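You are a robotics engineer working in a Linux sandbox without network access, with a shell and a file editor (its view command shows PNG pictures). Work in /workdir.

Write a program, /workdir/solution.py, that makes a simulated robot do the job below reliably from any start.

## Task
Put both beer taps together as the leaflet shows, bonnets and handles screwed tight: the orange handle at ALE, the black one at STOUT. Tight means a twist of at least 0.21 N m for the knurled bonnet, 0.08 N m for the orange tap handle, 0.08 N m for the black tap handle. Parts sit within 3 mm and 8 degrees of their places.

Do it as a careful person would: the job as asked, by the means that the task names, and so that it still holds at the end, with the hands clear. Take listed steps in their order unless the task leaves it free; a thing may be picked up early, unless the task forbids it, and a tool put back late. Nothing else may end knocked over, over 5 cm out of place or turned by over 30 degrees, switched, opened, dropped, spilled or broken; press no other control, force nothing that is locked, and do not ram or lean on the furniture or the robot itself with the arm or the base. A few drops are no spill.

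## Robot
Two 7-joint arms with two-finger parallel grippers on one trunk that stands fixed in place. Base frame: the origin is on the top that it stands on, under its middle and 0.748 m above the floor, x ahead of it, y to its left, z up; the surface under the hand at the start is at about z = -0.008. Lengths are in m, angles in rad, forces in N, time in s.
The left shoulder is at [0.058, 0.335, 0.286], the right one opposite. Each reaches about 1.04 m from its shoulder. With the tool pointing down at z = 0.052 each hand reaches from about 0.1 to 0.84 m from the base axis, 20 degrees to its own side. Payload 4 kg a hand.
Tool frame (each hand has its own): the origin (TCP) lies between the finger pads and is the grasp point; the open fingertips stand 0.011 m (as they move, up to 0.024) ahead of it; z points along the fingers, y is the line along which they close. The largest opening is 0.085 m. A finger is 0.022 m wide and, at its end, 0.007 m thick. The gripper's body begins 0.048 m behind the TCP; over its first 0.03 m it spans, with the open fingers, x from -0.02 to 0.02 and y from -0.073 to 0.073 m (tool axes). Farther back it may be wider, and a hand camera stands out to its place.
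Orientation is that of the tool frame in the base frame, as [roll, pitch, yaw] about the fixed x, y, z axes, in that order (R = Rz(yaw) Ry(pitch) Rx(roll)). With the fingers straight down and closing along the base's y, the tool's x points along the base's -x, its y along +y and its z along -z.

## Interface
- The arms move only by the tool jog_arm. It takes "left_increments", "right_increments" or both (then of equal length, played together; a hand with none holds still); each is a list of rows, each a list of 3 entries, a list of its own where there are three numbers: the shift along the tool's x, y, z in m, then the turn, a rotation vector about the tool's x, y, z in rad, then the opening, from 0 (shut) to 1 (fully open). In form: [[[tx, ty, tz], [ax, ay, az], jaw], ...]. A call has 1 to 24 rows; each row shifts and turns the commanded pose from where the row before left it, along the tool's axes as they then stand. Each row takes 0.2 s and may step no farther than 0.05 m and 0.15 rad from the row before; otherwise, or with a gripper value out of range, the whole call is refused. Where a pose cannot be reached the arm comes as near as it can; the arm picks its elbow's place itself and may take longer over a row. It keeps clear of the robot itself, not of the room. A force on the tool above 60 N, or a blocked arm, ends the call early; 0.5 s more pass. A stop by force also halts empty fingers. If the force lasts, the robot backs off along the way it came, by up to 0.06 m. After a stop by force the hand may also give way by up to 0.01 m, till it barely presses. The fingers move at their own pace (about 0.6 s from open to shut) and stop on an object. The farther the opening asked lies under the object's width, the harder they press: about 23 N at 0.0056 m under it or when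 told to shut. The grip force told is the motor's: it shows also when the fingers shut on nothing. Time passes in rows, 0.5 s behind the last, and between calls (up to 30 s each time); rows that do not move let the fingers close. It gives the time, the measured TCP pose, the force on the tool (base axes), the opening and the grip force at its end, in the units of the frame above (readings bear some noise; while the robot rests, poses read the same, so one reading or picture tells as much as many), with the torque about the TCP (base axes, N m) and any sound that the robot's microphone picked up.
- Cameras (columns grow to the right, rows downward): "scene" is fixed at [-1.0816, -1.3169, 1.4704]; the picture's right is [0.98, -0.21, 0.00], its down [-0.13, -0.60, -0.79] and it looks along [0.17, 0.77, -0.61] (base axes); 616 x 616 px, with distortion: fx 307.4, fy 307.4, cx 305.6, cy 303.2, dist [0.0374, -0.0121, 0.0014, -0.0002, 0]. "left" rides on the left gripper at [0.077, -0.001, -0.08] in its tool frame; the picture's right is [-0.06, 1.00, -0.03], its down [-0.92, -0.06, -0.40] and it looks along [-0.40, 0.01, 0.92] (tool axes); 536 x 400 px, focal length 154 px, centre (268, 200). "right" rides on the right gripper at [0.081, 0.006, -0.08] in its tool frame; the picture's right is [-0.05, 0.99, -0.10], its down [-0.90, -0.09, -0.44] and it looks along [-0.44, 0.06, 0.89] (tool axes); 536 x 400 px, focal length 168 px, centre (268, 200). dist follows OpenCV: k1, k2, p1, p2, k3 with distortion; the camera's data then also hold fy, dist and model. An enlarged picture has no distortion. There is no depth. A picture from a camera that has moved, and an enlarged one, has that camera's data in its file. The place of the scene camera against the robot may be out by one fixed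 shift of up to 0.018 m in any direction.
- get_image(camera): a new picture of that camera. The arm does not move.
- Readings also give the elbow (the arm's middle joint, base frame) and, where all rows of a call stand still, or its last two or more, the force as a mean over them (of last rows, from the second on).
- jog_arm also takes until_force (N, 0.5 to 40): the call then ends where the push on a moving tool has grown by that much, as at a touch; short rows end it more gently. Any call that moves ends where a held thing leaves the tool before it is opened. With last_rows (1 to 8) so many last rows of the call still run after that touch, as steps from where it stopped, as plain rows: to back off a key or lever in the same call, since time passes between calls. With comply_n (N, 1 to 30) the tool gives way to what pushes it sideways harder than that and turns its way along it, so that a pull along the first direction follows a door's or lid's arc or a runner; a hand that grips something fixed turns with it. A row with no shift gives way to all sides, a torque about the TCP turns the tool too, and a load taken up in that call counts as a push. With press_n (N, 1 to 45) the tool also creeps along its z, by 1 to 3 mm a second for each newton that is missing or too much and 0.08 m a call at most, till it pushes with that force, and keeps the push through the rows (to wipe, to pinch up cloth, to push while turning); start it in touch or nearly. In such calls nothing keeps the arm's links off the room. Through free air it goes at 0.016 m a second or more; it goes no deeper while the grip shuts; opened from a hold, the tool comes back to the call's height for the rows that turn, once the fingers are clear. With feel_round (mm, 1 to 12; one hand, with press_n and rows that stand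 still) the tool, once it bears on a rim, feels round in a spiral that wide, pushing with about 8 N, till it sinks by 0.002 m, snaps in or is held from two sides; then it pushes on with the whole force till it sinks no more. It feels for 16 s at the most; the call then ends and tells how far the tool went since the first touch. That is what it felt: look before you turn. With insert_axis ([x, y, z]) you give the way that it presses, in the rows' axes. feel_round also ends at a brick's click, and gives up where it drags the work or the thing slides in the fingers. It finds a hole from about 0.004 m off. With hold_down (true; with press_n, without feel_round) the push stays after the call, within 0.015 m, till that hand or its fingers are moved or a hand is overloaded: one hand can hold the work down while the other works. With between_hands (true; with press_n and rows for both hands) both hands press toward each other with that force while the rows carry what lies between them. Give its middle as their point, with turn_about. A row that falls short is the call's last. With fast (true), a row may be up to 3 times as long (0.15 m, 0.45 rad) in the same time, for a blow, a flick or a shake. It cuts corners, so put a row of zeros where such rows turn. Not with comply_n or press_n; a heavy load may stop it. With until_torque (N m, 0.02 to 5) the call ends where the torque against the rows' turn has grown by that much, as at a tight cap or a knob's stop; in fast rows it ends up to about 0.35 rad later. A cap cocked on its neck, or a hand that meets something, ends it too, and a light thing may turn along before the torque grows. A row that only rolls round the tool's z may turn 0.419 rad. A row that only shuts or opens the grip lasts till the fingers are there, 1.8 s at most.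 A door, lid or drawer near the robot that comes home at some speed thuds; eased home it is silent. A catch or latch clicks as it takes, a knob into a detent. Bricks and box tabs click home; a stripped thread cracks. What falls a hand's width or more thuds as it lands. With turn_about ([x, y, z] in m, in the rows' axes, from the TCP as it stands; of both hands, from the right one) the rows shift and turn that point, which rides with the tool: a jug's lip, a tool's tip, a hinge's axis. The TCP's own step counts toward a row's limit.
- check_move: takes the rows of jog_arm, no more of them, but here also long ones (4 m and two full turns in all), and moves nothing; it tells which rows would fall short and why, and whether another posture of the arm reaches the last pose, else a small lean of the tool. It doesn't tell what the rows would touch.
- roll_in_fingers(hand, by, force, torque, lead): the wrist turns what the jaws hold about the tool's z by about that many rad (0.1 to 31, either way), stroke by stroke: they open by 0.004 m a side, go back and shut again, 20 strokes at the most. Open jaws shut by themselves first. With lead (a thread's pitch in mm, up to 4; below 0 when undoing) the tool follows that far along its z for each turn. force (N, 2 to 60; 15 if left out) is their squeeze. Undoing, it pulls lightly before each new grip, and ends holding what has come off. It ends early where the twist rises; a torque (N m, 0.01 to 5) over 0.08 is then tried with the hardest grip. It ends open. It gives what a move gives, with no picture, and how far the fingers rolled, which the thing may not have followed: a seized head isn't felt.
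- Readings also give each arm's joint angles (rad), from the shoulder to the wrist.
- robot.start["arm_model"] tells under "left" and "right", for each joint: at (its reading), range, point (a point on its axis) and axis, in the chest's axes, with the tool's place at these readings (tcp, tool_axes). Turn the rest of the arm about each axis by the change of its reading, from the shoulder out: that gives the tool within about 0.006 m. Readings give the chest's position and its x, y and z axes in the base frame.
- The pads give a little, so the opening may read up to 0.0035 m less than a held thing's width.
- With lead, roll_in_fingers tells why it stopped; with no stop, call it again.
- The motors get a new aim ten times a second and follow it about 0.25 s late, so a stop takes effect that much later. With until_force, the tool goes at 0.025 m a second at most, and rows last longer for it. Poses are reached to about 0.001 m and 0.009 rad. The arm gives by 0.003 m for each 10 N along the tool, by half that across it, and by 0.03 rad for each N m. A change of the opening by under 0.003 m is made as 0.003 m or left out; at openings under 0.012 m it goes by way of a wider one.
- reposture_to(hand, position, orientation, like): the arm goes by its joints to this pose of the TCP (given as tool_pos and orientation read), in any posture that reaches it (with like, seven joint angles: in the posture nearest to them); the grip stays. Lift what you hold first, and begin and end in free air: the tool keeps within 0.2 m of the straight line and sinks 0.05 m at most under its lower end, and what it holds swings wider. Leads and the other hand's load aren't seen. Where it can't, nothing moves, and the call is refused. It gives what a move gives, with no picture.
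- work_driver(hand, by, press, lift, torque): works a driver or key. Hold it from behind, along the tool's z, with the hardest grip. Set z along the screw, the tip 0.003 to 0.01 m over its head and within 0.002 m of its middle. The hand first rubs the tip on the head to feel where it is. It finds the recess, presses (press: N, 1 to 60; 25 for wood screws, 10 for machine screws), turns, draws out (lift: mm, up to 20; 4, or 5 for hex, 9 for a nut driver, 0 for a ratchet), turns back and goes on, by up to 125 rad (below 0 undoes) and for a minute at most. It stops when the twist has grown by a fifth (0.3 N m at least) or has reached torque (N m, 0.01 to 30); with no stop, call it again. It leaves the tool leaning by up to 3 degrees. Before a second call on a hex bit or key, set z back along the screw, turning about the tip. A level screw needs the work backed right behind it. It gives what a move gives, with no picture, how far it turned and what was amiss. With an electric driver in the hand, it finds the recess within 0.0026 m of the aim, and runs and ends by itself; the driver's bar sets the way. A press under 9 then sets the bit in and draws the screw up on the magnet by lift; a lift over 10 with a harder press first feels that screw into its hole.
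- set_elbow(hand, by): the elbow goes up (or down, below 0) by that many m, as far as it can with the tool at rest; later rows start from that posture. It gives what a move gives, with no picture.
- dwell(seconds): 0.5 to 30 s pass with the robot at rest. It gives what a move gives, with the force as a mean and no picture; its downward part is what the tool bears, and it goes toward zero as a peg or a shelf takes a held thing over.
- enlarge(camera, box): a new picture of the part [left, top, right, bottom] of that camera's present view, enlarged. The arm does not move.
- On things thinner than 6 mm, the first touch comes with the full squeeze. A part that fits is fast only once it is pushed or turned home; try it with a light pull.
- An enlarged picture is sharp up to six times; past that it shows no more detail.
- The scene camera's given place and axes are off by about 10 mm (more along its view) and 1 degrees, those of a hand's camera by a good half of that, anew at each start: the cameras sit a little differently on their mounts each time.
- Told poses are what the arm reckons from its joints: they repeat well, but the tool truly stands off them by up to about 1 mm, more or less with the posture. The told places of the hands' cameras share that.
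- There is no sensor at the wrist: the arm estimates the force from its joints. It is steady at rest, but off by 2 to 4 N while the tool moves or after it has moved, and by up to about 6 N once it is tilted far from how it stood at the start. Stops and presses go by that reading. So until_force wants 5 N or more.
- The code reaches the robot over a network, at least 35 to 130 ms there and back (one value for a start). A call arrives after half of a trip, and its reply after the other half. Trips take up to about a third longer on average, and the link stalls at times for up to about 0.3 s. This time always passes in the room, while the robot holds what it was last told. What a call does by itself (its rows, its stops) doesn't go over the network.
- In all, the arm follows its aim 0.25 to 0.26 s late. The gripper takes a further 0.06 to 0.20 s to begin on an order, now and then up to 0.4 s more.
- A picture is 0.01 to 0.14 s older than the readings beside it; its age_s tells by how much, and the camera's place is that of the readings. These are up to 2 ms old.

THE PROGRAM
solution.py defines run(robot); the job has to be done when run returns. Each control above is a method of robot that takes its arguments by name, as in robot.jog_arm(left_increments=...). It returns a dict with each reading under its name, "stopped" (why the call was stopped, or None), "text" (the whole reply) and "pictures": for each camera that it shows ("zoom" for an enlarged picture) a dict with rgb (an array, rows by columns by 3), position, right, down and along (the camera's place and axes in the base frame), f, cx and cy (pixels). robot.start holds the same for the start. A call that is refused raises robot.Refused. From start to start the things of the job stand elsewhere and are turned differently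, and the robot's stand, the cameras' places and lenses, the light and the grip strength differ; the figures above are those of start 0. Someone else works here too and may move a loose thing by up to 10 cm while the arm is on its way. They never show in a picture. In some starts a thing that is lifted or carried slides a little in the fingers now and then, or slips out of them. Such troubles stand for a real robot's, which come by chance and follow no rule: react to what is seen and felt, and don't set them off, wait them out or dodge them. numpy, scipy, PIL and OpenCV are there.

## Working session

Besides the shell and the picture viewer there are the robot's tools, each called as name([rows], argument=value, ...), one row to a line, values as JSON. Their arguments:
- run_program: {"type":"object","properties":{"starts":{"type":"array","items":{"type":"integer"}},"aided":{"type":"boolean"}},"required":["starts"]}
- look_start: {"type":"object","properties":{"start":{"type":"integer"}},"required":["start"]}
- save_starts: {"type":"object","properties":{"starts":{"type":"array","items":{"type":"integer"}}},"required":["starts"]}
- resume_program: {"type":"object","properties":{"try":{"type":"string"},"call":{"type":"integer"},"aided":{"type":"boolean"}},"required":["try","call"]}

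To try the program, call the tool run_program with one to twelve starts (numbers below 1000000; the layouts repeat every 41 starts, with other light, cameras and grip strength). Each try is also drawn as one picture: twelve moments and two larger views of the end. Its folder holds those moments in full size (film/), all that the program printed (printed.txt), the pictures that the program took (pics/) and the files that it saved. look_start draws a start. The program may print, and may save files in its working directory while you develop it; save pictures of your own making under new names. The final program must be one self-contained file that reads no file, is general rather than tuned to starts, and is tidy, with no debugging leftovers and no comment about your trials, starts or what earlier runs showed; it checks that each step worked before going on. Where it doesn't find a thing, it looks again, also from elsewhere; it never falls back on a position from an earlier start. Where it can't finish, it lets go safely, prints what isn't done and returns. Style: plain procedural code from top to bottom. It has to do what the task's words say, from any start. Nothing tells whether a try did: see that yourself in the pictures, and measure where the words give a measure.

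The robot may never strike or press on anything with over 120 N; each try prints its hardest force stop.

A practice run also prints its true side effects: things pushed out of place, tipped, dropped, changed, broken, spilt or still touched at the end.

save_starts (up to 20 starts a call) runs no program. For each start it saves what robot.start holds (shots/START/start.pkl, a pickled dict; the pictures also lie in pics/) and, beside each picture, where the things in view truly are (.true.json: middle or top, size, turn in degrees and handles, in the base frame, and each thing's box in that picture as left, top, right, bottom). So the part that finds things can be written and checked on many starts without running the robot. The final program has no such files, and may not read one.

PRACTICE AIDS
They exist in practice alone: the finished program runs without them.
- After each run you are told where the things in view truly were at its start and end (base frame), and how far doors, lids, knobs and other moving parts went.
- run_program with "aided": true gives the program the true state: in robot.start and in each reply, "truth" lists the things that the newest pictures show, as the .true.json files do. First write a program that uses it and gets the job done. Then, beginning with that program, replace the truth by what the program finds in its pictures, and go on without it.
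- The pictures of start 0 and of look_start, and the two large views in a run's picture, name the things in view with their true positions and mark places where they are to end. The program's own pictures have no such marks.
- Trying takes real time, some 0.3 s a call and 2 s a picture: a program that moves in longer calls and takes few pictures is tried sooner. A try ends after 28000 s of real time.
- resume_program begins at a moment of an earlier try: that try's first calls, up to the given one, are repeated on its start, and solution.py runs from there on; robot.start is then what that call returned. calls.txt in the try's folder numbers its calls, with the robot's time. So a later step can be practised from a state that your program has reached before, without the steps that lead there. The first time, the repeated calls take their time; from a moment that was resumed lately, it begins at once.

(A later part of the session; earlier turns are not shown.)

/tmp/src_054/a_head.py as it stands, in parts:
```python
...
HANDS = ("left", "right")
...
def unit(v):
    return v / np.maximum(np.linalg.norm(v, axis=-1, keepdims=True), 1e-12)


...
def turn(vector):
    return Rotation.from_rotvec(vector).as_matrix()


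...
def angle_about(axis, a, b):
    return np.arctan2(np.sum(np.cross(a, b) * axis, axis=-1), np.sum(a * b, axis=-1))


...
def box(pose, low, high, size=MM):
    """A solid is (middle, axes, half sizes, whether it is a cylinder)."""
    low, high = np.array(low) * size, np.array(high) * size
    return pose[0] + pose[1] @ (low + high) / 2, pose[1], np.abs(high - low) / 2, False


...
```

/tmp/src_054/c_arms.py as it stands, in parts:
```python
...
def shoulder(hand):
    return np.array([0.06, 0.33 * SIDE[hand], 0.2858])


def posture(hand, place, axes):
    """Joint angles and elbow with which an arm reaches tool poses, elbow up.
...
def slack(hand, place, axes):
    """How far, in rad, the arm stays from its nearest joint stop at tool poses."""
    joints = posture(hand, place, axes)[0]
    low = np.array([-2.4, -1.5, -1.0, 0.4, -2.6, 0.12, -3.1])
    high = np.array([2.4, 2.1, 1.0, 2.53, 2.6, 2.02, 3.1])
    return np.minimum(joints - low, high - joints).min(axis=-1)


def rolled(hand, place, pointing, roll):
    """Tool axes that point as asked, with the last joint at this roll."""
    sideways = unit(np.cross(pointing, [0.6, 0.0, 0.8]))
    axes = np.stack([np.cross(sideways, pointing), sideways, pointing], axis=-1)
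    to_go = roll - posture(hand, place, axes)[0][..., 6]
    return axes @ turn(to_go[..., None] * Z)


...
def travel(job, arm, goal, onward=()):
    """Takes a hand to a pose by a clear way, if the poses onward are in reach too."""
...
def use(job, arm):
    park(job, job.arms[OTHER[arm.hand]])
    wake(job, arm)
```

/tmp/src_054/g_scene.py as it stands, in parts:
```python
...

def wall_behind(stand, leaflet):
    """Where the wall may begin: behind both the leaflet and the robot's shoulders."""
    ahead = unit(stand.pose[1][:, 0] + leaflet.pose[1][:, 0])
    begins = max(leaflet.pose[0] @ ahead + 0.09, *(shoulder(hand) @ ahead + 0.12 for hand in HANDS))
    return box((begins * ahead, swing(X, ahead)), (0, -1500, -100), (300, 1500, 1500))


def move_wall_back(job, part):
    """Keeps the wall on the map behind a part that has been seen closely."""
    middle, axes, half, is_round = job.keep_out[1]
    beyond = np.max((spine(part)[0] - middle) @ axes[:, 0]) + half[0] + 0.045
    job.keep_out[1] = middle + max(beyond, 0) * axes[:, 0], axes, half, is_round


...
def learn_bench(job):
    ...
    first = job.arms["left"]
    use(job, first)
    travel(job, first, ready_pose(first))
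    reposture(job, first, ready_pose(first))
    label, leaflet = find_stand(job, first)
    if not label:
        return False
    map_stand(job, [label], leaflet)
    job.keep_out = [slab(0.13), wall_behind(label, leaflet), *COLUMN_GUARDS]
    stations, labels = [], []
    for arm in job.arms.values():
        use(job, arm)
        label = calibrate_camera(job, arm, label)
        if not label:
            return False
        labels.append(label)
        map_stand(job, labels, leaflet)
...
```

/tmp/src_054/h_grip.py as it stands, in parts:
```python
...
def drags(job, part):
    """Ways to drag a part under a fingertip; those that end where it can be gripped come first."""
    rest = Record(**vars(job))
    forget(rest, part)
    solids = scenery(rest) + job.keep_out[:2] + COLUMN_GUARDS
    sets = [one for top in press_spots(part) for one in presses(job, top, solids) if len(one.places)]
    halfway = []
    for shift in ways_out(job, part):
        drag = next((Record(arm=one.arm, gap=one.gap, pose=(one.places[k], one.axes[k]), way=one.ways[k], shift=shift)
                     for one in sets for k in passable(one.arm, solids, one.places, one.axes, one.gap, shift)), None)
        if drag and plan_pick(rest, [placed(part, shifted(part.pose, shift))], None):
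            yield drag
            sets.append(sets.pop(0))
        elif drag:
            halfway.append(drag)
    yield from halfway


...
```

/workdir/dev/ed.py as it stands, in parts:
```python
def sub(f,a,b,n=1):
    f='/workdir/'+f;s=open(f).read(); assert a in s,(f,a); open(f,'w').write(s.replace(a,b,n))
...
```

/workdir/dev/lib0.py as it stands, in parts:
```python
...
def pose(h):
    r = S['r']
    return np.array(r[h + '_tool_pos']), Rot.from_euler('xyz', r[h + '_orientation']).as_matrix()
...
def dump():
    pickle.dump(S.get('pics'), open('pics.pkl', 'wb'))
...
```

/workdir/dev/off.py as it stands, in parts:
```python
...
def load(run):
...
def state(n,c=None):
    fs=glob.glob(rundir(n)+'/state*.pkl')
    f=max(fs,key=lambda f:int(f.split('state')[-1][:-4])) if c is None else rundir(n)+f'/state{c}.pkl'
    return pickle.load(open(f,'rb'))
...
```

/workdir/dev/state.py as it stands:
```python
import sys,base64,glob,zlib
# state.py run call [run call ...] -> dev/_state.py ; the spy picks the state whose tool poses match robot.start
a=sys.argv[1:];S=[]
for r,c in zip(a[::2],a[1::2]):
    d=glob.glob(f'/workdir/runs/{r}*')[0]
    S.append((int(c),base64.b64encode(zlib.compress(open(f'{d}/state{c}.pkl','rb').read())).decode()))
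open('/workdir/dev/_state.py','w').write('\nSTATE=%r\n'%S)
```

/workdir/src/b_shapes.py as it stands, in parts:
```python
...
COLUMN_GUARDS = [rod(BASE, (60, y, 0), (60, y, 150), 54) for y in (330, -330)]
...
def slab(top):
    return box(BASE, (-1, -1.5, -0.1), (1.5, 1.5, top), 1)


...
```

```bash
cd /workdir && cat src/i_fit.py; grep -n "def slab" -A8 src/*.py; grep -n "COLUMN" -B1 -A4 src/b_shapes.py; cat dev/build.sh dev/sum.sh
```

```text
# ---------------------------------------------------------------- fitting parts on a tap

# The twist, in N m, that counts as tight, and the threads' pitch in mm.
TIGHT = {"bonnet": 0.21, "orange handle": 0.08, "black handle": 0.08}
PITCH = 1.5
SEATED = 2.8 * MM

# How far the stem reaches into a part before it meets the bore.
HOLLOW = {"bonnet": 12.5 * MM}


def end_of(part, way):
    return part.pose[0] + way * HALF_HEIGHT[part.kind] * part.size * part.pose[1][:, 2]


def rise(tap, part):
    """How far a part stands over its place on a tap."""
    return part.pose[0][2] - tap.pose[0][2] - HOME[part.kind] * tap.size


def top_of(thing):
    return end_of(thing, 1) if thing.kind in SECTION else thing.pose[0]


def see_mouth(job, arm, tap, view):
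    """The top of a tap's neck or stem, as it shows in a view beside the hand's load."""
    guides = [tap.parts[kind] for kind in ("lever", "bonnet") if kind in tap.parts] or [tap]
    mouth, shifts = top_of(guides[0]), []
    for guide in guides:
        found = fit_about(guide, 2 * MM, [view], 0.002, [0.002, 0.002, 0, 0.004, 0.004, 0, 0],
                          scenery(job, guide) + solids_of(carried(job, arm)))
        shift = (top_of(found) - mouth) * [1, 1, 0]
        if found.score > 0.33 and length(shift) < 4.5 * MM:
            shifts.append(shift)
    return mouth + np.mean(shifts or [0], axis=0)


def line_up(job, arm, tap, aside):
    """Holds a part's lower end just over the neck or stem, by a picture that shows both."""
    def over(mouth, height):
        middle = mouth + (height + HALF_HEIGHT[arm.load.kind] * job.size) * Z
        return compose((middle, heading), invert(arm.load.pose))

    top, heading = top_of(tap.parts.get("lever", tap)), heading_over(job, arm, tap, arm.load)
    if heading is None or not travel(job, arm, over(top, 0.035), [over(top, 0)]):
        return False
    view = snap_at(job, arm, carried(job, arm), 0.03)
    if not still_holds(job, arm) or not see_load(job, arm, view):
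        return False
    goal = over(see_mouth(job, arm, tap, view), 0.003)
    settle(job, arm, shifted(goal, goal[1] @ aside * [1, 1, 0]), end_of(arm.load, -1))
    return still_holds(job, arm)


def twist(job, arm, angles, **options):
    """Turns a hand clockwise about its load's upright axis, through these angles, as far as it has room."""
    middle, (place, axes) = compose(arm.aim, arm.load.pose)[0], arm.aim
    poses = [(middle + one @ (place - middle), one @ axes) for one in turn(-np.array(angles)[:, None] * Z)]
    room = clearance(arm.hand, scenery(job), *stacked(poses), finger_gap(job, arm))
    jog(job, arm, poses[:np.cumprod(room > 0).sum()], **options)


def find_slot(job, arm, tap):
    """Turns a lever to and fro under a light push. True once its tang has dropped into the slot."""
    way = -np.copysign(0.4, wrist_roll(job, arm))
    for by in (-0.4 * way, 0.8 * way, -1.2 * way) + (way,) * 9:
        if not still_holds(job, arm) or rise(tap, carried(job, arm)) > 0.016:
            return False
        if rise(tap, carried(job, arm)) < 5 * MM:
            return True
        twist(job, arm, np.linspace(0, by, 12), press_n=5, insert_axis=(-Z @ arm.aim[1]).tolist())
    return False


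def lower(job, arm, tap):
    """Lowers a lined-up part into the neck or over the stem. Lifts it again if it won't go."""
    def sink():
        depth = rise(tap, carried(job, arm)) + 1.5 * MM
        move(job, arm, shifted(arm.aim, -depth * Z), 0.002, until_force=6)

    start = tool_pose(job, arm)[0][2]
    sink()
    if still_holds(job, arm) and start - tool_pose(job, arm)[0][2] > 7 * MM + HOLLOW.get(arm.load.kind, 0):
        if arm.load.kind != "lever" or rise(tap, carried(job, arm)) < SEATED:
            return True
        if find_slot(job, arm, tap):
            sink()
            return True
    move(job, arm, shifted(arm.aim, (start + 0.02 - arm.aim[0][2]) * Z), 0.006)
    return False


def put_on(job, arm, tap):
    """Puts a part on a tap, trying a little aside if it catches, and lets go. False if it didn't go on."""
    for x, y in ((0, 0), (0, 0), (1, 0), (-1, 0), (0, 1), (0, -1), (2, 0), (-2, 0)):
        if not still_holds(job, arm) or not line_up(job, arm, tap, np.array([x, y, 0]) * MM):
            return False
        if lower(job, arm, tap):
            if arm.load.kind in TIGHT and angle(arm.aim[1][:, 2], -Z) < 0.1 and rise(tap, carried(job, arm)) < 0.009:
                start_thread(job, arm)
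            let_go(job, arm)
            return True
    return False


def start_thread(job, arm):
    """One long turn of the wrist under a light push."""
    angles = np.arange(0, min(2.7 - wrist_roll(job, arm), 5.2), 0.22)
    if len(angles) > 1:
        twist(job, arm, angles, press_n=4, until_torque=0.25)


def see_on_tap(job, arm, tap, kind):
    """The part as it sits on a tap: home, higher up, or hanging on the stem's tip. None if it isn't there."""
    home = Record(kind=kind, size=job.size, pose=shifted(tap.pose, HOME[kind] * job.size * Z))
    standing_in = placed(home, shifted(home.pose, 0.006 * Z))
    upright = [shifted(home.pose, lift * Z) for lift in np.arange(0, 0.036, 0.005)]
    hanging = [(top_of(tap.parts["lever"]) - 0.0055 * Z, turn(tilt))
               for tilt in circle(0.58, 0, 16)[0] if kind == "bonnet"]
    for steep, poses, play in ((0.7, upright, 0.05), (0.4, upright + hanging, 0.2)):
        job.things.append(standing_in)
        views = close_views(job, arm, standing_in, steep, 0.025)
        forget(job, standing_in)
        how = views, 0.003, [0.002, 0.002, 0.004, play, play, 0, 0], scenery(job)
        found = best_of(fit(placed(home, pose), *how) for pose in poses)
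        if found.score < 0.5:
            found = fit_about(found, 1.5 * MM, *how)
        if found.score > LEAST_SCORE[kind] and rise(tap, found) > -3.5 * MM:
            return found
    return None


def grip_on_tap(job, arm, part):
    """Takes a part that sits on a tap from straight above, with the wrist wound back."""
    at, width, depth, _ = np.array(HOLDS[part.kind][0]) * job.size
    place = part.pose[0] + at * part.pose[1][:, 2] + (fingertip(width) - depth) * Z
    return any(grasp(job, arm, part, Record(pose=(place, rolled(arm.hand, place, -Z, roll)), width=width,
                                            gap=width + 0.012, way=Z)) for roll in (-2.6, -1.6, 0.0))


def roll_part(job, arm, by, torque):
    job.reading = job.robot.roll_in_fingers(hand=arm.hand, by=by, force=20, torque=torque,
                                            lead=float(np.copysign(PITCH, by)))
    arm.aim, arm.gap = tool_pose(job, arm), finger_gap(job, arm)
    return job.reading["stopped"]


def tighten(job, arm):
    """Turns a part against its seat in short pulls. Gives the twist that it has borne twice.

    The twist is read at rest, as the drop in the wrist's moment when the fingers open.
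    """
    def roll(*angles):
        jog(job, arm, [(arm.aim[0], arm.aim[1] @ turn(by * Z)) for by in angles])
        return job.reading[arm.hand + "_moment"][2]

    need, borne = TIGHT[arm.load.kind], [0]
    roll(*np.arange(0, min(0.5 - wrist_roll(job, arm), 0) - 0.1, -0.3))
    for pulls in range(22):
        arm.gap = 0
        held = roll(0, min(0.05 + need / 4 + 0.01 * pulls, 0.105))
        arm.gap = arm.load.width + 0.007
        borne = sorted(borne + [held - roll(0)])
        if borne[-2] > need + (0.04 if pulls < 12 else 0) or (pulls > 6 and borne[-1] < 0.6 * need):
            break
    return borne[-2]


def screw_home(job, arm, tap, part):
    """Screws a part down till it is tight, and sees that it is home; a cocked one is undone first."""
    kind, cocked = part.kind, False
    for attempt in range(4):
        job.things.append(part)
        gripped = grip_on_tap(job, arm, part)
        forget(job, part)
        borne = 0
        if gripped and cocked:
            roll_part(job, arm, -9, 0.4)
        elif gripped:
            start_thread(job, arm)
            if any(roll_part(job, arm, 10, TIGHT[kind] + 0.05) for _ in range(3)) or attempt:
                borne = tighten(job, arm)
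        if gripped:
            let_go(job, arm)
        part = see_on_tap(job, arm, tap, kind)
        if not part:
            return None
        part.borne, home = borne, rise(tap, part) < SEATED
        if home and borne > TIGHT[kind] * (0.7 if attempt else 1):
            return part
        cocked = borne > 0.7 * TIGHT[kind] and not home and attempt < 2
    job.things.append(part)
    tap.jammed = True
    return None


def install(job, tap, kind):
    """Fetches a part and fits it on a tap, again if need be, till it is seen to be home."""
    for attempt in range(12):
        arm = fetch(job, tap, kind, attempt)
        if not arm:
            continue
        went_on = put_on(job, arm, tap)
        place, part = arm.aim[0], None
        if went_on or not still_holds(job, arm):
            part = see_on_tap(job, arm, tap, kind)
        if part and kind in TIGHT and rise(tap, part) < 0.01:
            part = screw_home(job, arm, tap, part)
        if tap.jammed:
            return False
        if still_holds(job, arm):
            tidy_up(job, arm)
        elif not part:
            look_near(job, arm, place)
        else:
            job.things.append(part)
            if rise(tap, part) < SEATED and angle(part.pose[1][:, 2], Z) < np.radians(7):
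                tap.parts[kind] = part
                return True
    return False


src/b_shapes.py:184:def slab(top):
src/b_shapes.py-185-    return box(BASE, (-1, -1.5, -0.1), (1.5, 1.5, top), 1)
src/b_shapes.py-186-
src/b_shapes.py-187-
src/b_shapes.py-188-def spine(part):
src/b_shapes.py-189-    """Points along a part's axis, and the radius of the balls about them that fill it."""
src/b_shapes.py-190-    radius = min(RADIUS[part.kind], HALF_HEIGHT[part.kind]) * part.size
src/b_shapes.py-191-    reach = HALF_HEIGHT[part.kind] * part.size - radius
src/b_shapes.py-192-    return part.pose[0] + np.linspace(-reach, reach, 7)[:, None] * part.pose[1][:, 2], radius
40-# The room round the arms' columns into which the robot won't take a hand.
41:COLUMN_GUARDS = [rod(BASE, (60, y, 0), (60, y, 150), 54) for y in (330, -330)]
42-
43-
44-def rectangle(x0, x1, y0, y1, z, step=3.0):
45-    """Points and tangents along a level rectangle's sides, short of the corners."""
#!/bin/sh
# sh dev/build.sh [dev files...] -> solution.py
cd /workdir
cat src/*.py "$@" > solution.py
python3 -c "import ast;ast.parse(open('/workdir/solution.py').read())" && wc -l solution.py
# sum.sh RUN : anomalies of all starts of a run
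for d in /workdir/runs/$1*; do b=$(basename $d); echo "== $b $(tail -1 $d/log.txt)"
sh /workdir/dev/log.sh $b 0 99999 ${2:-170} | grep -E "INSTALL|WEAK|lower.*False|SLID|DROP|False|NO TRAVEL|STOP|Error|REFUSED|tighten|see_on_tap.*None|plan_pick -> None|lay_down|drag_out|set_aside|sound|heard|thud|crack|line_up.*[12]\.\]? .*->" | grep -v "pick -> False\|NO TRAVEL line_up\|put_on.*False\|raise Runtime" | awk '!/NO TRAVEL/ || !s[$1 $6]++' | uniq | awk '/INSTALL/{h=$5" "$6; next} /tighten/{sub(/.*-> [-0-9.e]*/,""); gsub(/0\./,"."); gsub(/, /," "); t=t $0; next} {if (h) print "  #" h; h=""; print} END{print t}'
done
```

```bash
cd /workdir && ls shots | tr '\n' ' '; ls shots/0 shots/0/pics; cat dev/mos.py; cat dev/spy.py dev/full.py
```

```text
0 1 10 11 12 122 13 14 15 16 163 17 18 19 2 20 204 205 207 21 213 22 23 24 245 246 248 25 254 26 27 28 286 287 289 29 295 3 30 31 32 33 34 35 36 37 38 39 4 40 5 6 7 8 81 9 shots/0:
pics
start.pkl

shots/0/pics:
000_left.json
000_left.png
000_left.true.json
000_right.json
000_right.png
000_right.true.json
000_scene.json
000_scene.png
000_scene.true.json
import sys,cv2,numpy as np
# usage: mos.py out cols scale flip files...
out,cols,sc,flip=sys.argv[1],int(sys.argv[2]),float(sys.argv[3]),int(sys.argv[4])
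ims=[]
for f in sys.argv[5:]:
    im=cv2.imread(f)
    if flip: im=im[::-1,::-1]
    im=cv2.resize(im,(int(536*sc),int(400*sc)),interpolation=cv2.INTER_AREA if sc<1 else cv2.INTER_CUBIC)
    cv2.putText(im,f.split('/')[-1][:-4],(3,12),0,0.4,(0,255,255),1)
    ims.append(im)
while len(ims)%cols: ims.append(0*ims[0])
cv2.imwrite(out,np.vstack([np.hstack(ims[i:i+cols]) for i in range(0,len(ims),cols)]))


# ================= development harness
import pickle, time, traceback, sys
np.set_printoptions(precision=4, suppress=True, linewidth=200)
SPY = Record(calls=0, file=None, truth={}, views=[], job=None, t0=time.process_time(), clock=0)
def log(*a):
    if SPY.file is None: SPY.file = open('log.txt', 'w')
    SPY.file.write('[%d %.0f cpu%.0f] ' % (SPY.calls, SPY.clock, time.process_time() - SPY.t0) + ' '.join(str(x) for x in a) + '\n'); SPY.file.flush()
class Spy:
    def __init__(s, robot): s.r = robot; s.start = robot.start; s.Refused = robot.Refused
    def __getattr__(s, name):
        def call(**kw):
            SPY.calls += 1
            short = {k: (len(v) if 'increments' in k else np.round(v, 3).tolist() if isinstance(v, (list, float)) else v) for k, v in kw.items()}
            try: r = getattr(s.r, name)(**kw)
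            except s.Refused as e:
                log('  REFUSED', name, short, e); raise
            SPY.clock = r.get('clock', SPY.clock)
            if 'truth' in r: SPY.last_truth = r['truth']
            if name == 'check_move':
                if 'fall short' in r['text']: log('  check', r['text'][:260].replace('\n', ' '))
            elif name not in ('enlarge', 'get_image'):
                h = kw.get('hand') or ('left' if 'left_increments' in kw else 'right')
                extra = [l for l in r['text'].split('\n') if l and not l.startswith(('left', 'right', 'chest', 'clock'))]
                log('  .', name, short, 'p', r[h + '_tool_pos'], 'F', r[h + '_wrist_force'], 'M', r[h + '_moment'], 'gap', r[h + '_finger_gap'], r[h + '_gripper_force'], 'el%.0f' % (100 * length(posture(h, np.array(r[h + '_tool_pos']), Rotation.from_euler('xyz', r[h + '_orientation']).as_matrix())[1] - r[h + '_elbow'])), '|', ' '.join(extra)[:400])
            return r
        return call
_make_view = make_view
def make_view(picture, lens, blockers):
    v = _make_view(picture, lens, blockers); v.call = SPY.calls
    SPY.views.append(dict(call=SPY.calls, f=v.f, centre=v.centre, tool=v.tool, lens=lens, blockers=blockers, truth=getattr(SPY, 'last_truth', None)))
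    return v
def checkpoint(job, name=''):
    def strip(x, memo):
        if id(x) in memo: return memo[id(x)]
        if isinstance(x, Record):
            y = memo[id(x)] = Record()
            for k, v in vars(x).items():
                if k not in ('robot', 'image', 'rgb', 'first_views'): setattr(y, k, strip(v, memo))
            return y
        if isinstance(x, (list, tuple)): return type(x)(strip(v, memo) for v in x)
        if isinstance(x, dict): return {k: strip(v, memo) for k, v in x.items() if k != 'pictures'}
        return x
    pickle.dump(strip(job, {}), open('state%d.pkl' % SPY.calls, 'wb')); log('CHECKPOINT', SPY.calls, name)
def show(t):
    a = t.pose[1]
    return '%s p %s z %s yaw %.1f size %.3f score %.2f seen %.1f' % (t.kind, (t.pose[0] * 1000).round(1), a[:, 2].round(3), np.degrees(np.arctan2(a[1, 0], a[0, 0])), t.size * 1000, getattr(t, 'score', 0), getattr(t, 'seen', 0))
def truths(*names):
    return [(t['name'], t['centre'], t.get('yaw'), t.get('tilt')) for t in getattr(SPY, 'last_truth', []) if any(n in t['name'] for n in names)]
_run = run
def run(robot):
    robot = Spy(robot)
    try:
        if 'STATE' in globals():
            import base64
            import zlib
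            STATE_CALL, job = min([(c, pickle.loads(zlib.decompress(base64.b64decode(s)))) for c, s in STATE], key=lambda p: sum(length(np.subtract(p[1].reading[h + '_tool_pos'], robot.start[h + '_tool_pos'])) for h in HANDS))
            job.robot = robot; vars(job).setdefault('empty_places', []); SPY.calls = STATE_CALL
        else:
            job = new_job(robot); SPY.views.clear()
        SPY.job = job
        test(job)
    except Exception:
        log(traceback.format_exc()); print(traceback.format_exc().splitlines()[-1])
    pickle.dump(SPY.views, open('views.pkl', 'wb'))
    if SPY.job: checkpoint(SPY.job, 'end')
def brief(x):
    if isinstance(x, Record):
        if hasattr(x, 'arms'): return ''
        if hasattr(x, 'hand'): return x.hand
        if hasattr(x, 'parts'): return x.name
        if hasattr(x, 'kind'): return '<' + show(x) + '>'
        if hasattr(x, 'way'): return '<grip p %s z %s gap %.0f cost %.2f>' % ((x.pose[0] * 1000).round(0), x.pose[1][:, 2].round(2), x.gap * 1000, getattr(x, 'cost', 0))
        if hasattr(x, 'grip'): return '%s %s %s' % (x.arm.hand, brief(x.part), brief(x.grip))
        return ''
    if isinstance(x, list): return '[%d]' % len(x)
    return str(x).replace('\n', '')
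def traced(name, after=None, args=True):
    f = globals()[name]
    def g(*a, **k):
        r = f(*a, **k)
        log('>', name, ' '.join(brief(x) for x in a) if args else '', '->', brief(r), after(r, *a) if after else '')
        return r
    globals()[name] = g
_fit = fit
def fit(*a, **k):
    r = _fit(*a, **k)
    who = sys._getframe(1).f_code.co_name
    if who in ('grasp', 'line_up', 'see_load'):
        ax = a[1][0].tool[1]
        log('   fit', who, r.kind, 'moved', ((r.pose[0] - a[0].pose[0]) @ ax * 1000).round(1), 'turn', np.degrees(np.cross(a[0].pose[1][:, 2], r.pose[1][:, 2]) @ ax).round(1), 'score %.2f seen %.2f' % (r.score, r.seen))
    return r
_fit_about = fit_about
def fit_about(thing, step, *how):
    r = _fit_about(thing, step, *how)
    if sys._getframe(1).f_code.co_name == 'see_mouth':
        log('   fit line_up', r.kind, 'moved', ((r.pose[0] - thing.pose[0]) @ how[0][0].tool[1] * 1000).round(1), 'score %.2f seen %.2f' % (r.score, r.seen), 'WEAK' * int(r.score < 0.33))
    return r
def the_map(job): return ''.join('\n      ' + show(t) for t in job.things)
traced('plan_pick', args=False); traced('inspect'); traced('grasp', args=False); traced('pick', args=False); traced('hand_over'); traced('lay_down'); traced('tidy_up'); traced('set_aside'); traced('drag_out')
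traced('put_on');traced('lower');traced('fit_load', lambda r, p, v: 'moved %s turn %.0f' % (((r.pose[0] - p.pose[0]) @ v.tool[1] * 1000).round(1), np.degrees(angle(r.pose[1][:, 2], p.pose[1][:, 2]))) + (' SLID' if length(r.pose[0] - p.pose[0]) > 0.002 or r.score < 0.45 else ''), args=False); traced('find_slot', lambda r, job, arm, tap: arm.load and '%.1f' % (1000 * rise(tap, carried(job, arm))))
traced('line_up', lambda r, job, arm, tap, aside: arm.load and (brief(arm.load), 'rise %.1f' % (1000 * rise(tap, carried(job, arm)))))
traced('see_on_tap', lambda r, job, arm, tap, kind: r and 'rise %.1f off %s' % (1000 * rise(tap, r), ((r.pose[0] - tap.pose[0])[:2] * 1000).round(1)))
traced('tighten', lambda *a: _borne()); traced('roll_part', lambda r, job, *a: job.reading.get('fingers rolled')); traced('calibrate_camera', lambda r, *a: r and r.misfit, args=False); traced('find_parts', lambda r, job, st: the_map(job))
_travel = travel
def travel(job, arm, goal, onward=()):
    r = _travel(job, arm, goal, onward)
    if not r: log('> NO TRAVEL', sys._getframe(1).f_code.co_name, arm.hand, arm.aim[0], goal[0], goal[1][:, 2])
    return r
_jog = jog
BORNE = []
def jog(job, arm, poses, **k):
    m, f = job.reading[arm.hand + '_moment'][2], job.reading[arm.hand + '_gripper_force']
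    r = _jog(job, arm, poses, **k)
    if sys._getframe(1).f_code.co_name == 'roll' and arm.gap and f > 5: BORNE.append(round(m - job.reading[arm.hand + '_moment'][2], 2)); SPY.grip = f
    if r and 'as was asked' not in r: log('> STOP', sys._getframe(1).f_code.co_name, sys._getframe(2).f_code.co_name, r)
    return r
def _borne(*a):
    o = '%s grip %.0f' % (BORNE, getattr(SPY, 'grip', 0)); BORNE.clear(); return o
_install = install
def install(job, tap, kind):
    if kind in tap.parts: return True
    checkpoint(job, 'INSTALL %s %s' % (tap.name, kind))
    return _install(job, tap, kind)
_fetch = fetch
def fetch(job, tap, kind, attempt):
    if attempt > globals().get('MAX_ATTEMPT', 9): raise RuntimeError('too many attempts')
    return _fetch(job, tap, kind, attempt)
def test(job):
    if job.taps or learn_bench(job): assemble(job)
    stand_clear(job); report(job)
```

```bash
cd /workdir && cat > /tmp/m.py <<'E'
import cv2,numpy as np
ims=[]
for s in (0,1,5,9,14,20,26,33,39):
    im=cv2.imread(f'shots/{s}/pics/000_scene.png'); im=cv2.resize(im,(500,500),interpolation=cv2.INTER_AREA)
    cv2.putText(im,str(s),(5,20),0,0.7,(0,255,255),2); ims.append(im)
cv2.imwrite('v.png',np.vstack([np.hstack(ims[i:i+3]) for i in (0,3,6)]))
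E
python3 /tmp/m.py; cat > /tmp/t.py <<'E'
import json,numpy as np
for s in range(41):
    t=json.load(open(f'/workdir/shots/{s}/pics/000_scene.true.json'))
    if s==0: print(t if not isinstance(t,list) else [x['name'] for x in t]); print(t[0] if isinstance(t,list) else '')
E
python3 /tmp/t.py | cut -c1-2500
```

```text
{'time_s': 0.0, 'things': [{'name': 'tap lever', 'centre': [0.409, 0.261, 0.029], 'size': [0.014, 0.014, 0.06], 'yaw': 68.0, 'tilt': 0, 'foot_top_z': [-0.001, 0.058]}, {'name': 'bearing washer', 'centre': [0.357, 0.292, 0.02], 'size': [0.02, 0.02, 0.005], 'yaw': -117.0, 'tilt': 0, 'foot_top_z': [0.018, 0.023]}, {'name': 'brass collar', 'centre': [0.294, 0.327, -0.003], 'size': [0.018, 0.018, 0.01], 'yaw': 1.0, 'tilt': 0, 'foot_top_z': [-0.008, 0.002]}, {'name': 'tap lever', 'centre': [0.374, -0.293, 0.029], 'size': [0.014, 0.014, 0.06], 'yaw': 78.0, 'tilt': 0, 'foot_top_z': [-0.001, 0.058]}, {'name': 'bearing washer', 'centre': [0.317, -0.271, 0.02], 'size': [0.02, 0.02, 0.005], 'yaw': -116.0, 'tilt': 0, 'foot_top_z': [0.018, 0.023]}, {'name': 'brass collar', 'centre': [0.344, -0.057, -0.003], 'size': [0.018, 0.018, 0.01], 'yaw': -145.0, 'tilt': 0, 'foot_top_z': [-0.008, 0.002]}, {'name': 'knurled bonnet', 'centre': [0.185, 0.22, 0.0], 'size': [0.03, 0.03, 0.017], 'yaw': -23.0, 'tilt': 0, 'foot_top_z': [-0.008, 0.009]}, {'name': 'orange tap handle', 'centre': [0.503, -0.368, 0.004], 'size': [0.027, 0.027, 0.105], 'yaw': -4.0, 'tilt': 88, 'foot_top_z': [-0.015, 0.022], 'box': [518, 365, 533, 380]}, {'name': 'black tap handle', 'centre': [0.444, 0.143, 0.004], 'size': [0.027, 0.027, 0.105], 'yaw': -170.0, 'tilt': 88, 'foot_top_z': [-0.015, 0.023], 'box': [459, 315, 470, 325]}, {'name': 'tap leaflet', 'centre': [0.571, -0.06, 0.126], 'size': [0.424, 0.195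, 0.268], 'yaw': -97.0, 'tilt': 0, 'foot_top_z': [-0.008, 0.26], 'box': [469, 288, 547, 362]}, {'name': 'drying board', 'centre': [0.364, 0.23, 0.007], 'size': [0.169, 0.12, 0.03], 'yaw': -112.0, 'tilt': 0, 'foot_top_z': [-0.008, 0.022], 'box': [438, 306, 459, 323]}, {'name': 'drying board', 'centre': [0.335, -0.331, 0.007], 'size': [0.169, 0.12, 0.03], 'yaw': -102.0, 'tilt': 0, 'foot_top_z': [-0.008, 0.022], 'box': [479, 360, 514, 384]}]}
```

View /workdir/v.png

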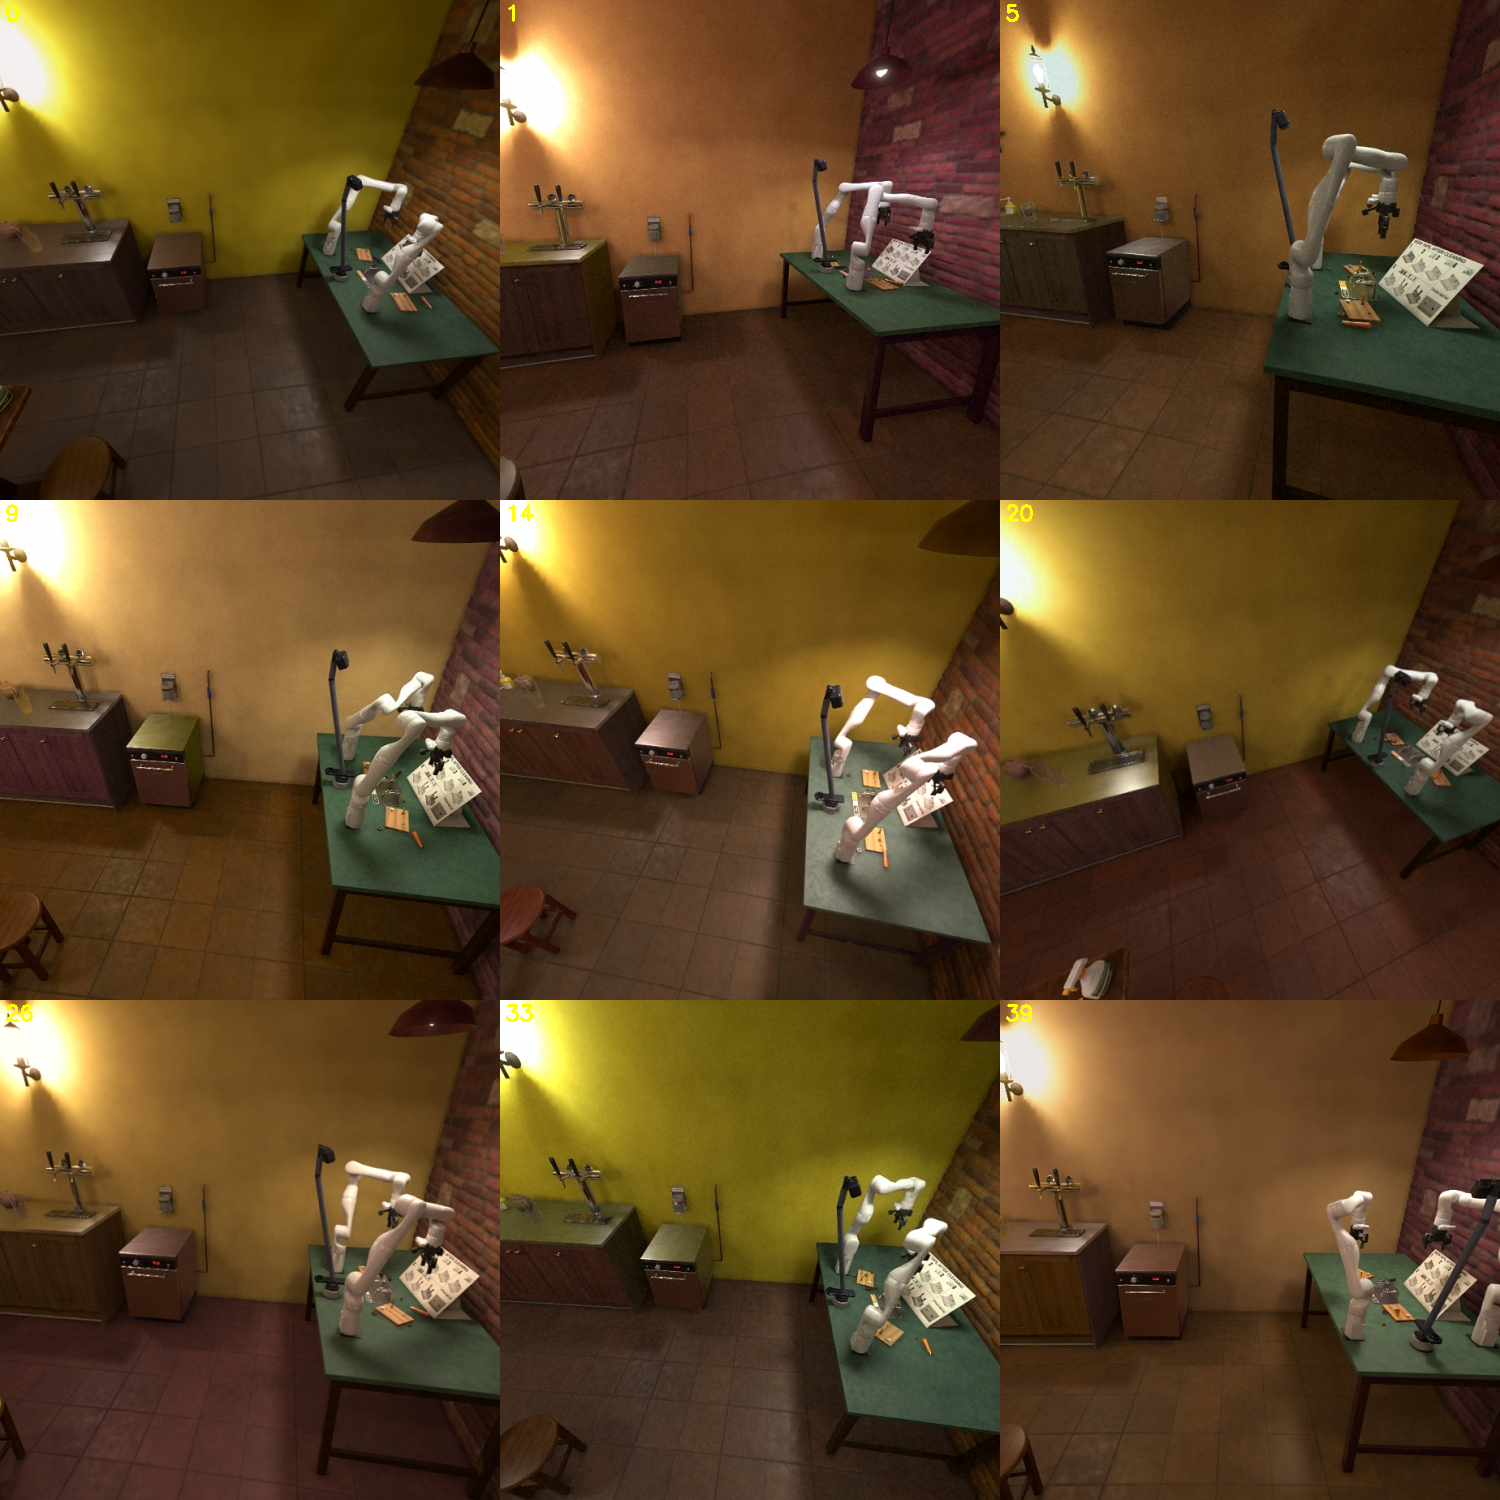

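```bash
cd /workdir && cat > /tmp/t.py <<'E'
import glob,pickle,re,numpy as np
np.set_printoptions(precision=2,suppress=True)
by={}
for d in sorted(glob.glob('/workdir/runs/0*_start*')):
    s=int(d.split('start')[-1]); fs=sorted(glob.glob(d+'/state*.pkl'),key=lambda f:int(re.findall(r'state(\d+)',f)[0]))
    if not fs or int(d.split('/')[-1][:3])<27: continue
    try: j=pickle.load(open(fs[0],'rb'))
    except Exception as e: continue
    if getattr(j,'taps',None) and not j.taps[0].parts: by[s%41]=(d,j)
for l in sorted(by):
    d,j=by[l]; p,a=j.stand.pose; ah=j.keep_out[1][1][:,0]; side=np.cross([0,0,1],ah)
    parts=np.array([t.pose[0] for t in j.things])
    sh=np.array([[.06,.33,0],[.06,-.33,0]])
    print(l,d.split('/')[-1],'stand',p[:2],'yaw %.0f wall %.0f'%(np.degrees(np.arctan2(a[1,0],a[0,0])),np.degrees(np.arctan2(ah[1],ah[0]))),'sh aside',(sh-p)@side,'sh ahead',(sh-p)@ah,'parts aside %.2f %.2f ahead %.2f'%(((parts-p)@side).min(),((parts-p)@side).max(),((parts-p)@ah).min()),'xmin %.2f'%parts[:,0].min())
pickle.dump({l:v[0] for l,v in by.items()},open('/tmp/bylayout.pkl','wb'))
E
python3 /tmp/t.py
```

```text
0 056_start410 stand [ 0.19 -0.05] yaw -4 wall -6 sh aside [ 0.37 -0.29] sh ahead [-0.17 -0.1 ] parts aside -0.28 0.39 ahead -0.03 xmin 0.15
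1 056_start411 stand [ 0.14 -0.1 ] yaw 6 wall 1 sh aside [ 0.43 -0.23] sh ahead [-0.07 -0.08] parts aside -0.20 0.34 ahead -0.05 xmin 0.08
2 055_start330 stand [ 0.23 -0.02] yaw -5 wall -8 sh aside [ 0.32 -0.33] sh ahead [-0.21 -0.12] parts aside -0.34 0.35 ahead -0.07 xmin 0.17
3 056_start413 stand [ 0.23 -0.06] yaw -3 wall 1 sh aside [ 0.4  -0.26] sh ahead [-0.16 -0.18] parts aside -0.30 0.29 ahead -0.07 xmin 0.16
4 056_start414 stand [0.26 0.03] yaw 2 wall 6 sh aside [ 0.31 -0.34] sh ahead [-0.17 -0.23] parts aside -0.36 0.25 ahead -0.03 xmin 0.25
5 056_start415 stand [0.24 0.04] yaw 5 wall 11 sh aside [ 0.32 -0.33] sh ahead [-0.12 -0.25] parts aside -0.38 0.31 ahead -0.07 xmin 0.16
6 056_start416 stand [ 0.16 -0.08] yaw 4 wall 3 sh aside [ 0.42 -0.24] sh ahead [-0.08 -0.12] parts aside -0.35 0.37 ahead -0.04 xmin 0.12
7 056_start417 stand [ 0.25 -0.01] yaw -6 wall -1 sh aside [ 0.33 -0.33] sh ahead [-0.19 -0.18] parts aside -0.39 0.30 ahead -0.10 xmin 0.15
8 055_start336 stand [0.26 0.07] yaw -7 wall -8 sh aside [ 0.23 -0.42] sh ahead [-0.24 -0.14] parts aside -0.27 0.31 ahead -0.13 xmin 0.10
9 056_start419 stand [ 0.2  -0.04] yaw 4 wall 7 sh aside [ 0.39 -0.27] sh ahead [-0.1  -0.17] parts aside -0.38 0.38 ahead -0.04 xmin 0.17
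10 055_start379 stand [ 0.19 -0.06] yaw -6 wall -3 sh aside [ 0.38 -0.27] sh ahead [-0.15 -0.11] parts aside -0.31 0.35 ahead -0.05 xmin 0.16
11 056_start421 stand [0.24 0.02] yaw 7 wall 9 sh aside [ 0.34 -0.31] sh ahead [-0.13 -0.23] parts aside -0.36 0.32 ahead -0.07 xmin 0.16
12 056_start422 stand [0.23 0.04] yaw 7 wall 9 sh aside [ 0.31 -0.34] sh ahead [-0.12 -0.22] parts aside -0.43 0.34 ahead -0.03 xmin 0.21
13 056_start423 stand [ 0.25 -0.05] yaw 7 wall 7 sh aside [ 0.4  -0.25] sh ahead [-0.14 -0.22] parts aside -0.36 0.30 ahead -0.01 xmin 0.22
14 056_start424 stand [0.18 0.06] yaw -2 wall 2 sh aside [ 0.28 -0.38] sh ahead [-0.11 -0.13] parts aside -0.39 0.29 ahead -0.04 xmin 0.15
15 042_start56 stand [0.25 0.03] yaw 4 wall -4 sh aside [ 0.29 -0.37] sh ahead [-0.21 -0.17] parts aside -0.39 0.27 ahead -0.08 xmin 0.19
16 042_start57 stand [ 0.24 -0.03] yaw -7 wall -8 sh aside [ 0.33 -0.32] sh ahead [-0.23 -0.13] parts aside -0.39 0.32 ahead -0.10 xmin 0.17
17 043_start58 stand [0.21 0.02] yaw -2 wall 6 sh aside [ 0.32 -0.33] sh ahead [-0.11 -0.18] parts aside -0.38 0.36 ahead -0.06 xmin 0.18
18 043_start59 stand [0.26 0.01] yaw 3 wall 2 sh aside [ 0.32 -0.34] sh ahead [-0.19 -0.21] parts aside -0.29 0.32 ahead -0.06 xmin 0.21
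19 055_start347 stand [ 0.24 -0.08] yaw 6 wall 14 sh aside [ 0.45 -0.19] sh ahead [-0.07 -0.23] parts aside -0.34 0.34 ahead -0.09 xmin 0.18
20 055_start348 stand [ 0.26 -0.02] yaw -1 wall -2 sh aside [ 0.35 -0.31] sh ahead [-0.21 -0.19] parts aside -0.28 0.30 ahead -0.05 xmin 0.20
21 042_start62 stand [ 0.2  -0.06] yaw -0 wall 1 sh aside [ 0.39 -0.27] sh ahead [-0.14 -0.15] parts aside -0.24 0.31 ahead -0.06 xmin 0.14
22 041_start22 stand [0.24 0.01] yaw -2 wall -5 sh aside [ 0.3  -0.36] sh ahead [-0.21 -0.15] parts aside -0.44 0.28 ahead -0.05 xmin 0.21
23 043_start64 stand [ 0.26 -0.07] yaw -7 wall -11 sh aside [ 0.35 -0.3 ] sh ahead [-0.27 -0.14] parts aside -0.30 0.30 ahead -0.04 xmin 0.21
24 043_start65 stand [ 0.21 -0.02] yaw 4 wall 0 sh aside [ 0.35 -0.31] sh ahead [-0.15 -0.15] parts aside -0.26 0.26 ahead -0.04 xmin 0.17
25 043_start66 stand [0.27 0.08] yaw 1 wall 12 sh aside [ 0.29 -0.36] sh ahead [-0.15 -0.28] parts aside -0.40 0.32 ahead -0.09 xmin 0.22
26 043_start67 stand [0.22 0.06] yaw 1 wall 5 sh aside [ 0.28 -0.37] sh ahead [-0.14 -0.19] parts aside -0.31 0.30 ahead -0.02 xmin 0.20
27 043_start68 stand [0.23 0.07] yaw 3 wall 11 sh aside [ 0.28 -0.36] sh ahead [-0.12 -0.24] parts aside -0.28 0.34 ahead -0.11 xmin 0.17
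28 043_start69 stand [0.24 0.07] yaw -5 wall -11 sh aside [ 0.22 -0.43] sh ahead [-0.22 -0.09] parts aside -0.37 0.29 ahead -0.06 xmin 0.17
29 055_start357 stand [ 0.23 -0.01] yaw -0 wall -0 sh aside [ 0.34 -0.32] sh ahead [-0.17 -0.17] parts aside -0.35 0.27 ahead -0.06 xmin 0.17
30 055_start358 stand [ 0.22 -0.02] yaw -1 wall -2 sh aside [ 0.34 -0.32] sh ahead [-0.17 -0.15] parts aside -0.28 0.33 ahead -0.04 xmin 0.17
31 041_start31 stand [0.24 0.01] yaw 7 wall 9 sh aside [ 0.35 -0.31] sh ahead [-0.13 -0.23] parts aside -0.40 0.28 ahead -0.04 xmin 0.17
32 055_start360 stand [ 0.14 -0.08] yaw -3 wall -2 sh aside [ 0.41 -0.25] sh ahead [-0.1  -0.07] parts aside -0.28 0.35 ahead 0.03 xmin 0.17
33 041_start33 stand [0.24 0.01] yaw 1 wall 7 sh aside [ 0.34 -0.31] sh ahead [-0.13 -0.22] parts aside -0.31 0.30 ahead -0.07 xmin 0.14
34 042_start75 stand [ 0.2 -0. ] yaw -0 wall -3 sh aside [ 0.32 -0.34] sh ahead [-0.16 -0.13] parts aside -0.35 0.33 ahead -0.07 xmin 0.12
35 042_start76 stand [0.17 0.05] yaw -1 wall -2 sh aside [ 0.28 -0.38] sh ahead [-0.12 -0.09] parts aside -0.38 0.32 ahead -0.02 xmin 0.16
36 041_start36 stand [ 0.24 -0.02] yaw -3 wall -9 sh aside [ 0.32 -0.33] sh ahead [-0.23 -0.13] parts aside -0.37 0.27 ahead -0.09 xmin 0.15
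37 041_start37 stand [ 0.18 -0.06] yaw 3 wall 2 sh aside [ 0.4  -0.26] sh ahead [-0.1  -0.13] parts aside -0.34 0.27 ahead -0.03 xmin 0.13
38 041_start38 stand [ 0.24 -0.01] yaw -2 wall -4 sh aside [ 0.33 -0.33] sh ahead [-0.2  -0.16] parts aside -0.32 0.31 ahead -0.03 xmin 0.20
39 055_start367 stand [0.5 0.1] yaw -87 wall -88 sh aside [-0.43 -0.45] sh ahead [-0.25  0.41] parts aside -0.38 0.29 ahead -0.05 xmin 0.13
40 055_start409 stand [ 0.26 -0.02] yaw -1 wall 5 sh aside [ 0.36 -0.29] sh ahead [-0.17 -0.23] parts aside -0.29 0.34 ahead -0.03 xmin 0.22
```

```bash
cd /workdir && cat dev/ed.py && cat > /tmp/e.py <<'E'
import sys; sys.path.insert(0,'dev')
from ed import *
import re
p='src/g_scene.py'; s=open(p).read()
old=s[s.index('def wall_behind'):s.index('def move_wall_back')]
new='''def walls_round(stand, leaflet):
    """Where walls may begin: behind the leaflet and past the bench's ends, but beyond the shoulders."""
    ahead = unit(stand.pose[1][:, 0] + leaflet.pose[1][:, 0])
    aside, walls = np.cross(Z, ahead), []
    for way, thing, far, spare in ((ahead, leaflet, 0.09, 0.12), (aside, stand, 0.78, 0.3), (-aside, stand, 0.78, 0.3)):
        begins = max(thing.pose[0] @ way + far, *(shoulder(hand) @ way + spare for hand in HANDS))
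        walls.append(box((begins * way, turn(angle_about(Z, X, way) * Z)), (0, -1500, -100), (300, 1500, 1500)))
    return walls


'''
s=s.replace(old,new).replace('[slab(0.13), wall_behind(label, leaflet), *COLUMN_GUARDS]','[slab(0.13), *walls_round(label, leaflet), *COLUMN_GUARDS]')
s=s.replace('"""Keeps the wall on the map behind a part that has been seen closely."""','"""Keeps the back wall on the map behind a part that has been seen closely."""')
open(p,'w').write(s)
p='src/h_grip.py'; s=open(p).read()
s=s.replace('job.keep_out[:2] + COLUMN_GUARDS','job.keep_out[:4] + COLUMN_GUARDS'); open(p,'w').write(s)
p='src/c_arms.py'; s=open(p).read()
s=s.replace('low = np.array([-2.4,','low = np.array([-2.0,').replace('high = np.array([2.4,','high = np.array([2.0,'); open(p,'w').write(s)
E
python3 /tmp/e.py; grep -n "keep_out" src/*.py; ls runs/056_start410/*.pkl; cat dev/e21.py
```

```text
def sub(f,a,b,n=1):
    f='/workdir/'+f;s=open(f).read(); assert a in s,(f,a); open(f,'w').write(s.replace(a,b,n))
def redef(f,name,text):
    "replace a top-level function"
    import re
    f='/workdir/'+f;s=open(f).read();a=s.index('def %s('%name);m=re.search(r'\n\n\n(?=\S)|\n*\Z',s[a:])
    open(f,'w').write(s[:a]+text.strip('\n')+s[a+m.start():] if text else s[:a]+s[a+m.end():])
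src/c_arms.py:78:    return scenery(job, but) + job.keep_out + arm_solids(job, job.arms[OTHER[arm.hand]])
src/g_scene.py:48:    middle, axes, half, is_round = job.keep_out[1]
src/g_scene.py:50:    job.keep_out[1] = middle + max(beyond, 0) * axes[:, 0], axes, half, is_round
src/g_scene.py:116:    job.keep_out = [slab(0.3), box(BASE, (600, -900, 0), (900, 900, 900))]
src/g_scene.py:127:    job.keep_out = [slab(0.13), *walls_round(label, leaflet), *COLUMN_GUARDS]
src/g_scene.py:137:    job.keep_out[0] = slab(job.table)
src/g_scene.py:138:    job.keep_out += solids_of(placed(leaflet, compose(leaflet.pose, (0.012 * (Z - X), BASE[1]))))
src/h_grip.py:62:    room = clearance(arm.hand, scenery(job) + job.keep_out, places, axes, 0.04)
src/h_grip.py:93:    solids = scenery(job, part) + job.keep_out
src/h_grip.py:321:                  - distance(solids + job.keep_out[1:], column + shift, 0.1).sum())
src/h_grip.py:368:    solids = scenery(rest) + job.keep_out[:4] + COLUMN_GUARDS
src/y_job.py:8:                 keep_out=[], taps=[], failed_grips=[], looked_under=[], empty_places=[], wanted=None)
runs/056_start410/state106.pkl
runs/056_start410/state138.pkl
runs/056_start410/state170.pkl
runs/056_start410/state1708.pkl
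runs/056_start410/state200.pkl
runs/056_start410/state230.pkl
runs/056_start410/state286.pkl
runs/056_start410/state417.pkl
runs/056_start410/state492.pkl
runs/056_start410/state762.pkl
runs/056_start410/views.pkl
def test(job):
    job.reading = job.robot.start
    for arm in job.arms.values():
        arm.aim = tool_pose(job, arm); arm.parked = arm.aim[0][2] > 0.65; arm.gap = finger_gap(job, arm)
    arm = job.arms['left']; log(job.reading['left_joint angles'])
    def rp(pose, like):
        try:
            job.reading = job.robot.reposture_to(hand='left', position=pose[0].tolist(), like=list(map(float, like)), orientation=Rotation.from_matrix(pose[1]).as_euler("xyz").tolist())
            arm.aim = tool_pose(job, arm); log('OK', job.reading['left_joint angles']); return True
        except job.robot.Refused: return False
    place = np.array((0.42, 0.12, 0.39)); pose = place, rolled('left', place, -Z, 0.0)
    log('travel', travel(job, arm, pose), job.reading['left_joint angles'])
    for k in range(4):
        job.reading = job.robot.set_elbow(hand='left', by=-0.04); catch_up(job, arm)
        log('elbow', job.reading['left_joint angles'], job.reading['left_elbow'])
        if rp(ready_pose(arm), posture('left', *ready_pose(arm))[0]): break
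    park(job, arm); log(arm.parked, job.reading['left_joint angles'])
```

```bash
cd /workdir && python3 - <<'E'
import sys; sys.path.insert(0,'dev')
from ed import *
sub('dev/spy.py',"'|', ' '.join(extra)[:400])","'j %.1f %.1f %.1f' % tuple(r[h + '_joint angles'][:3]), '|', ' '.join(extra)[:400])")
E
cat > dev/e22.py <<'E'
def test(job):
    arm = job.arms['left']; use(job, arm)
    def go(j1, r, z):
        place = shoulder('left') * [1, 1, 0] + [r * np.cos(j1), -r * np.sin(j1), z]
        pose = place, rolled('left', place, -Z, 0.0)
        ok = travel(job, arm, pose)
        print(j1, r, z, ok, posture('left', *pose)[0][:3].round(2), job.reading['left_joint angles'][:3])
    for a in ((-1.9, .3, .39), (0.4, .3, .39), (-1.9, .3, .39), (-1.9, .36, .15), (0.4, .3, .39), (1.1, .3, .39), (1.1, .33, .2), (-1.9, .25, .3), (-1.9, .36, .15), (1.1, .25, .3), (1.1, .33, .2)): go(*a)
E
python3 dev/state.py 056_start410 106 && sh dev/build.sh dev/spy.py dev/_state.py dev/e22.py
```

```text
2160 solution.py
```

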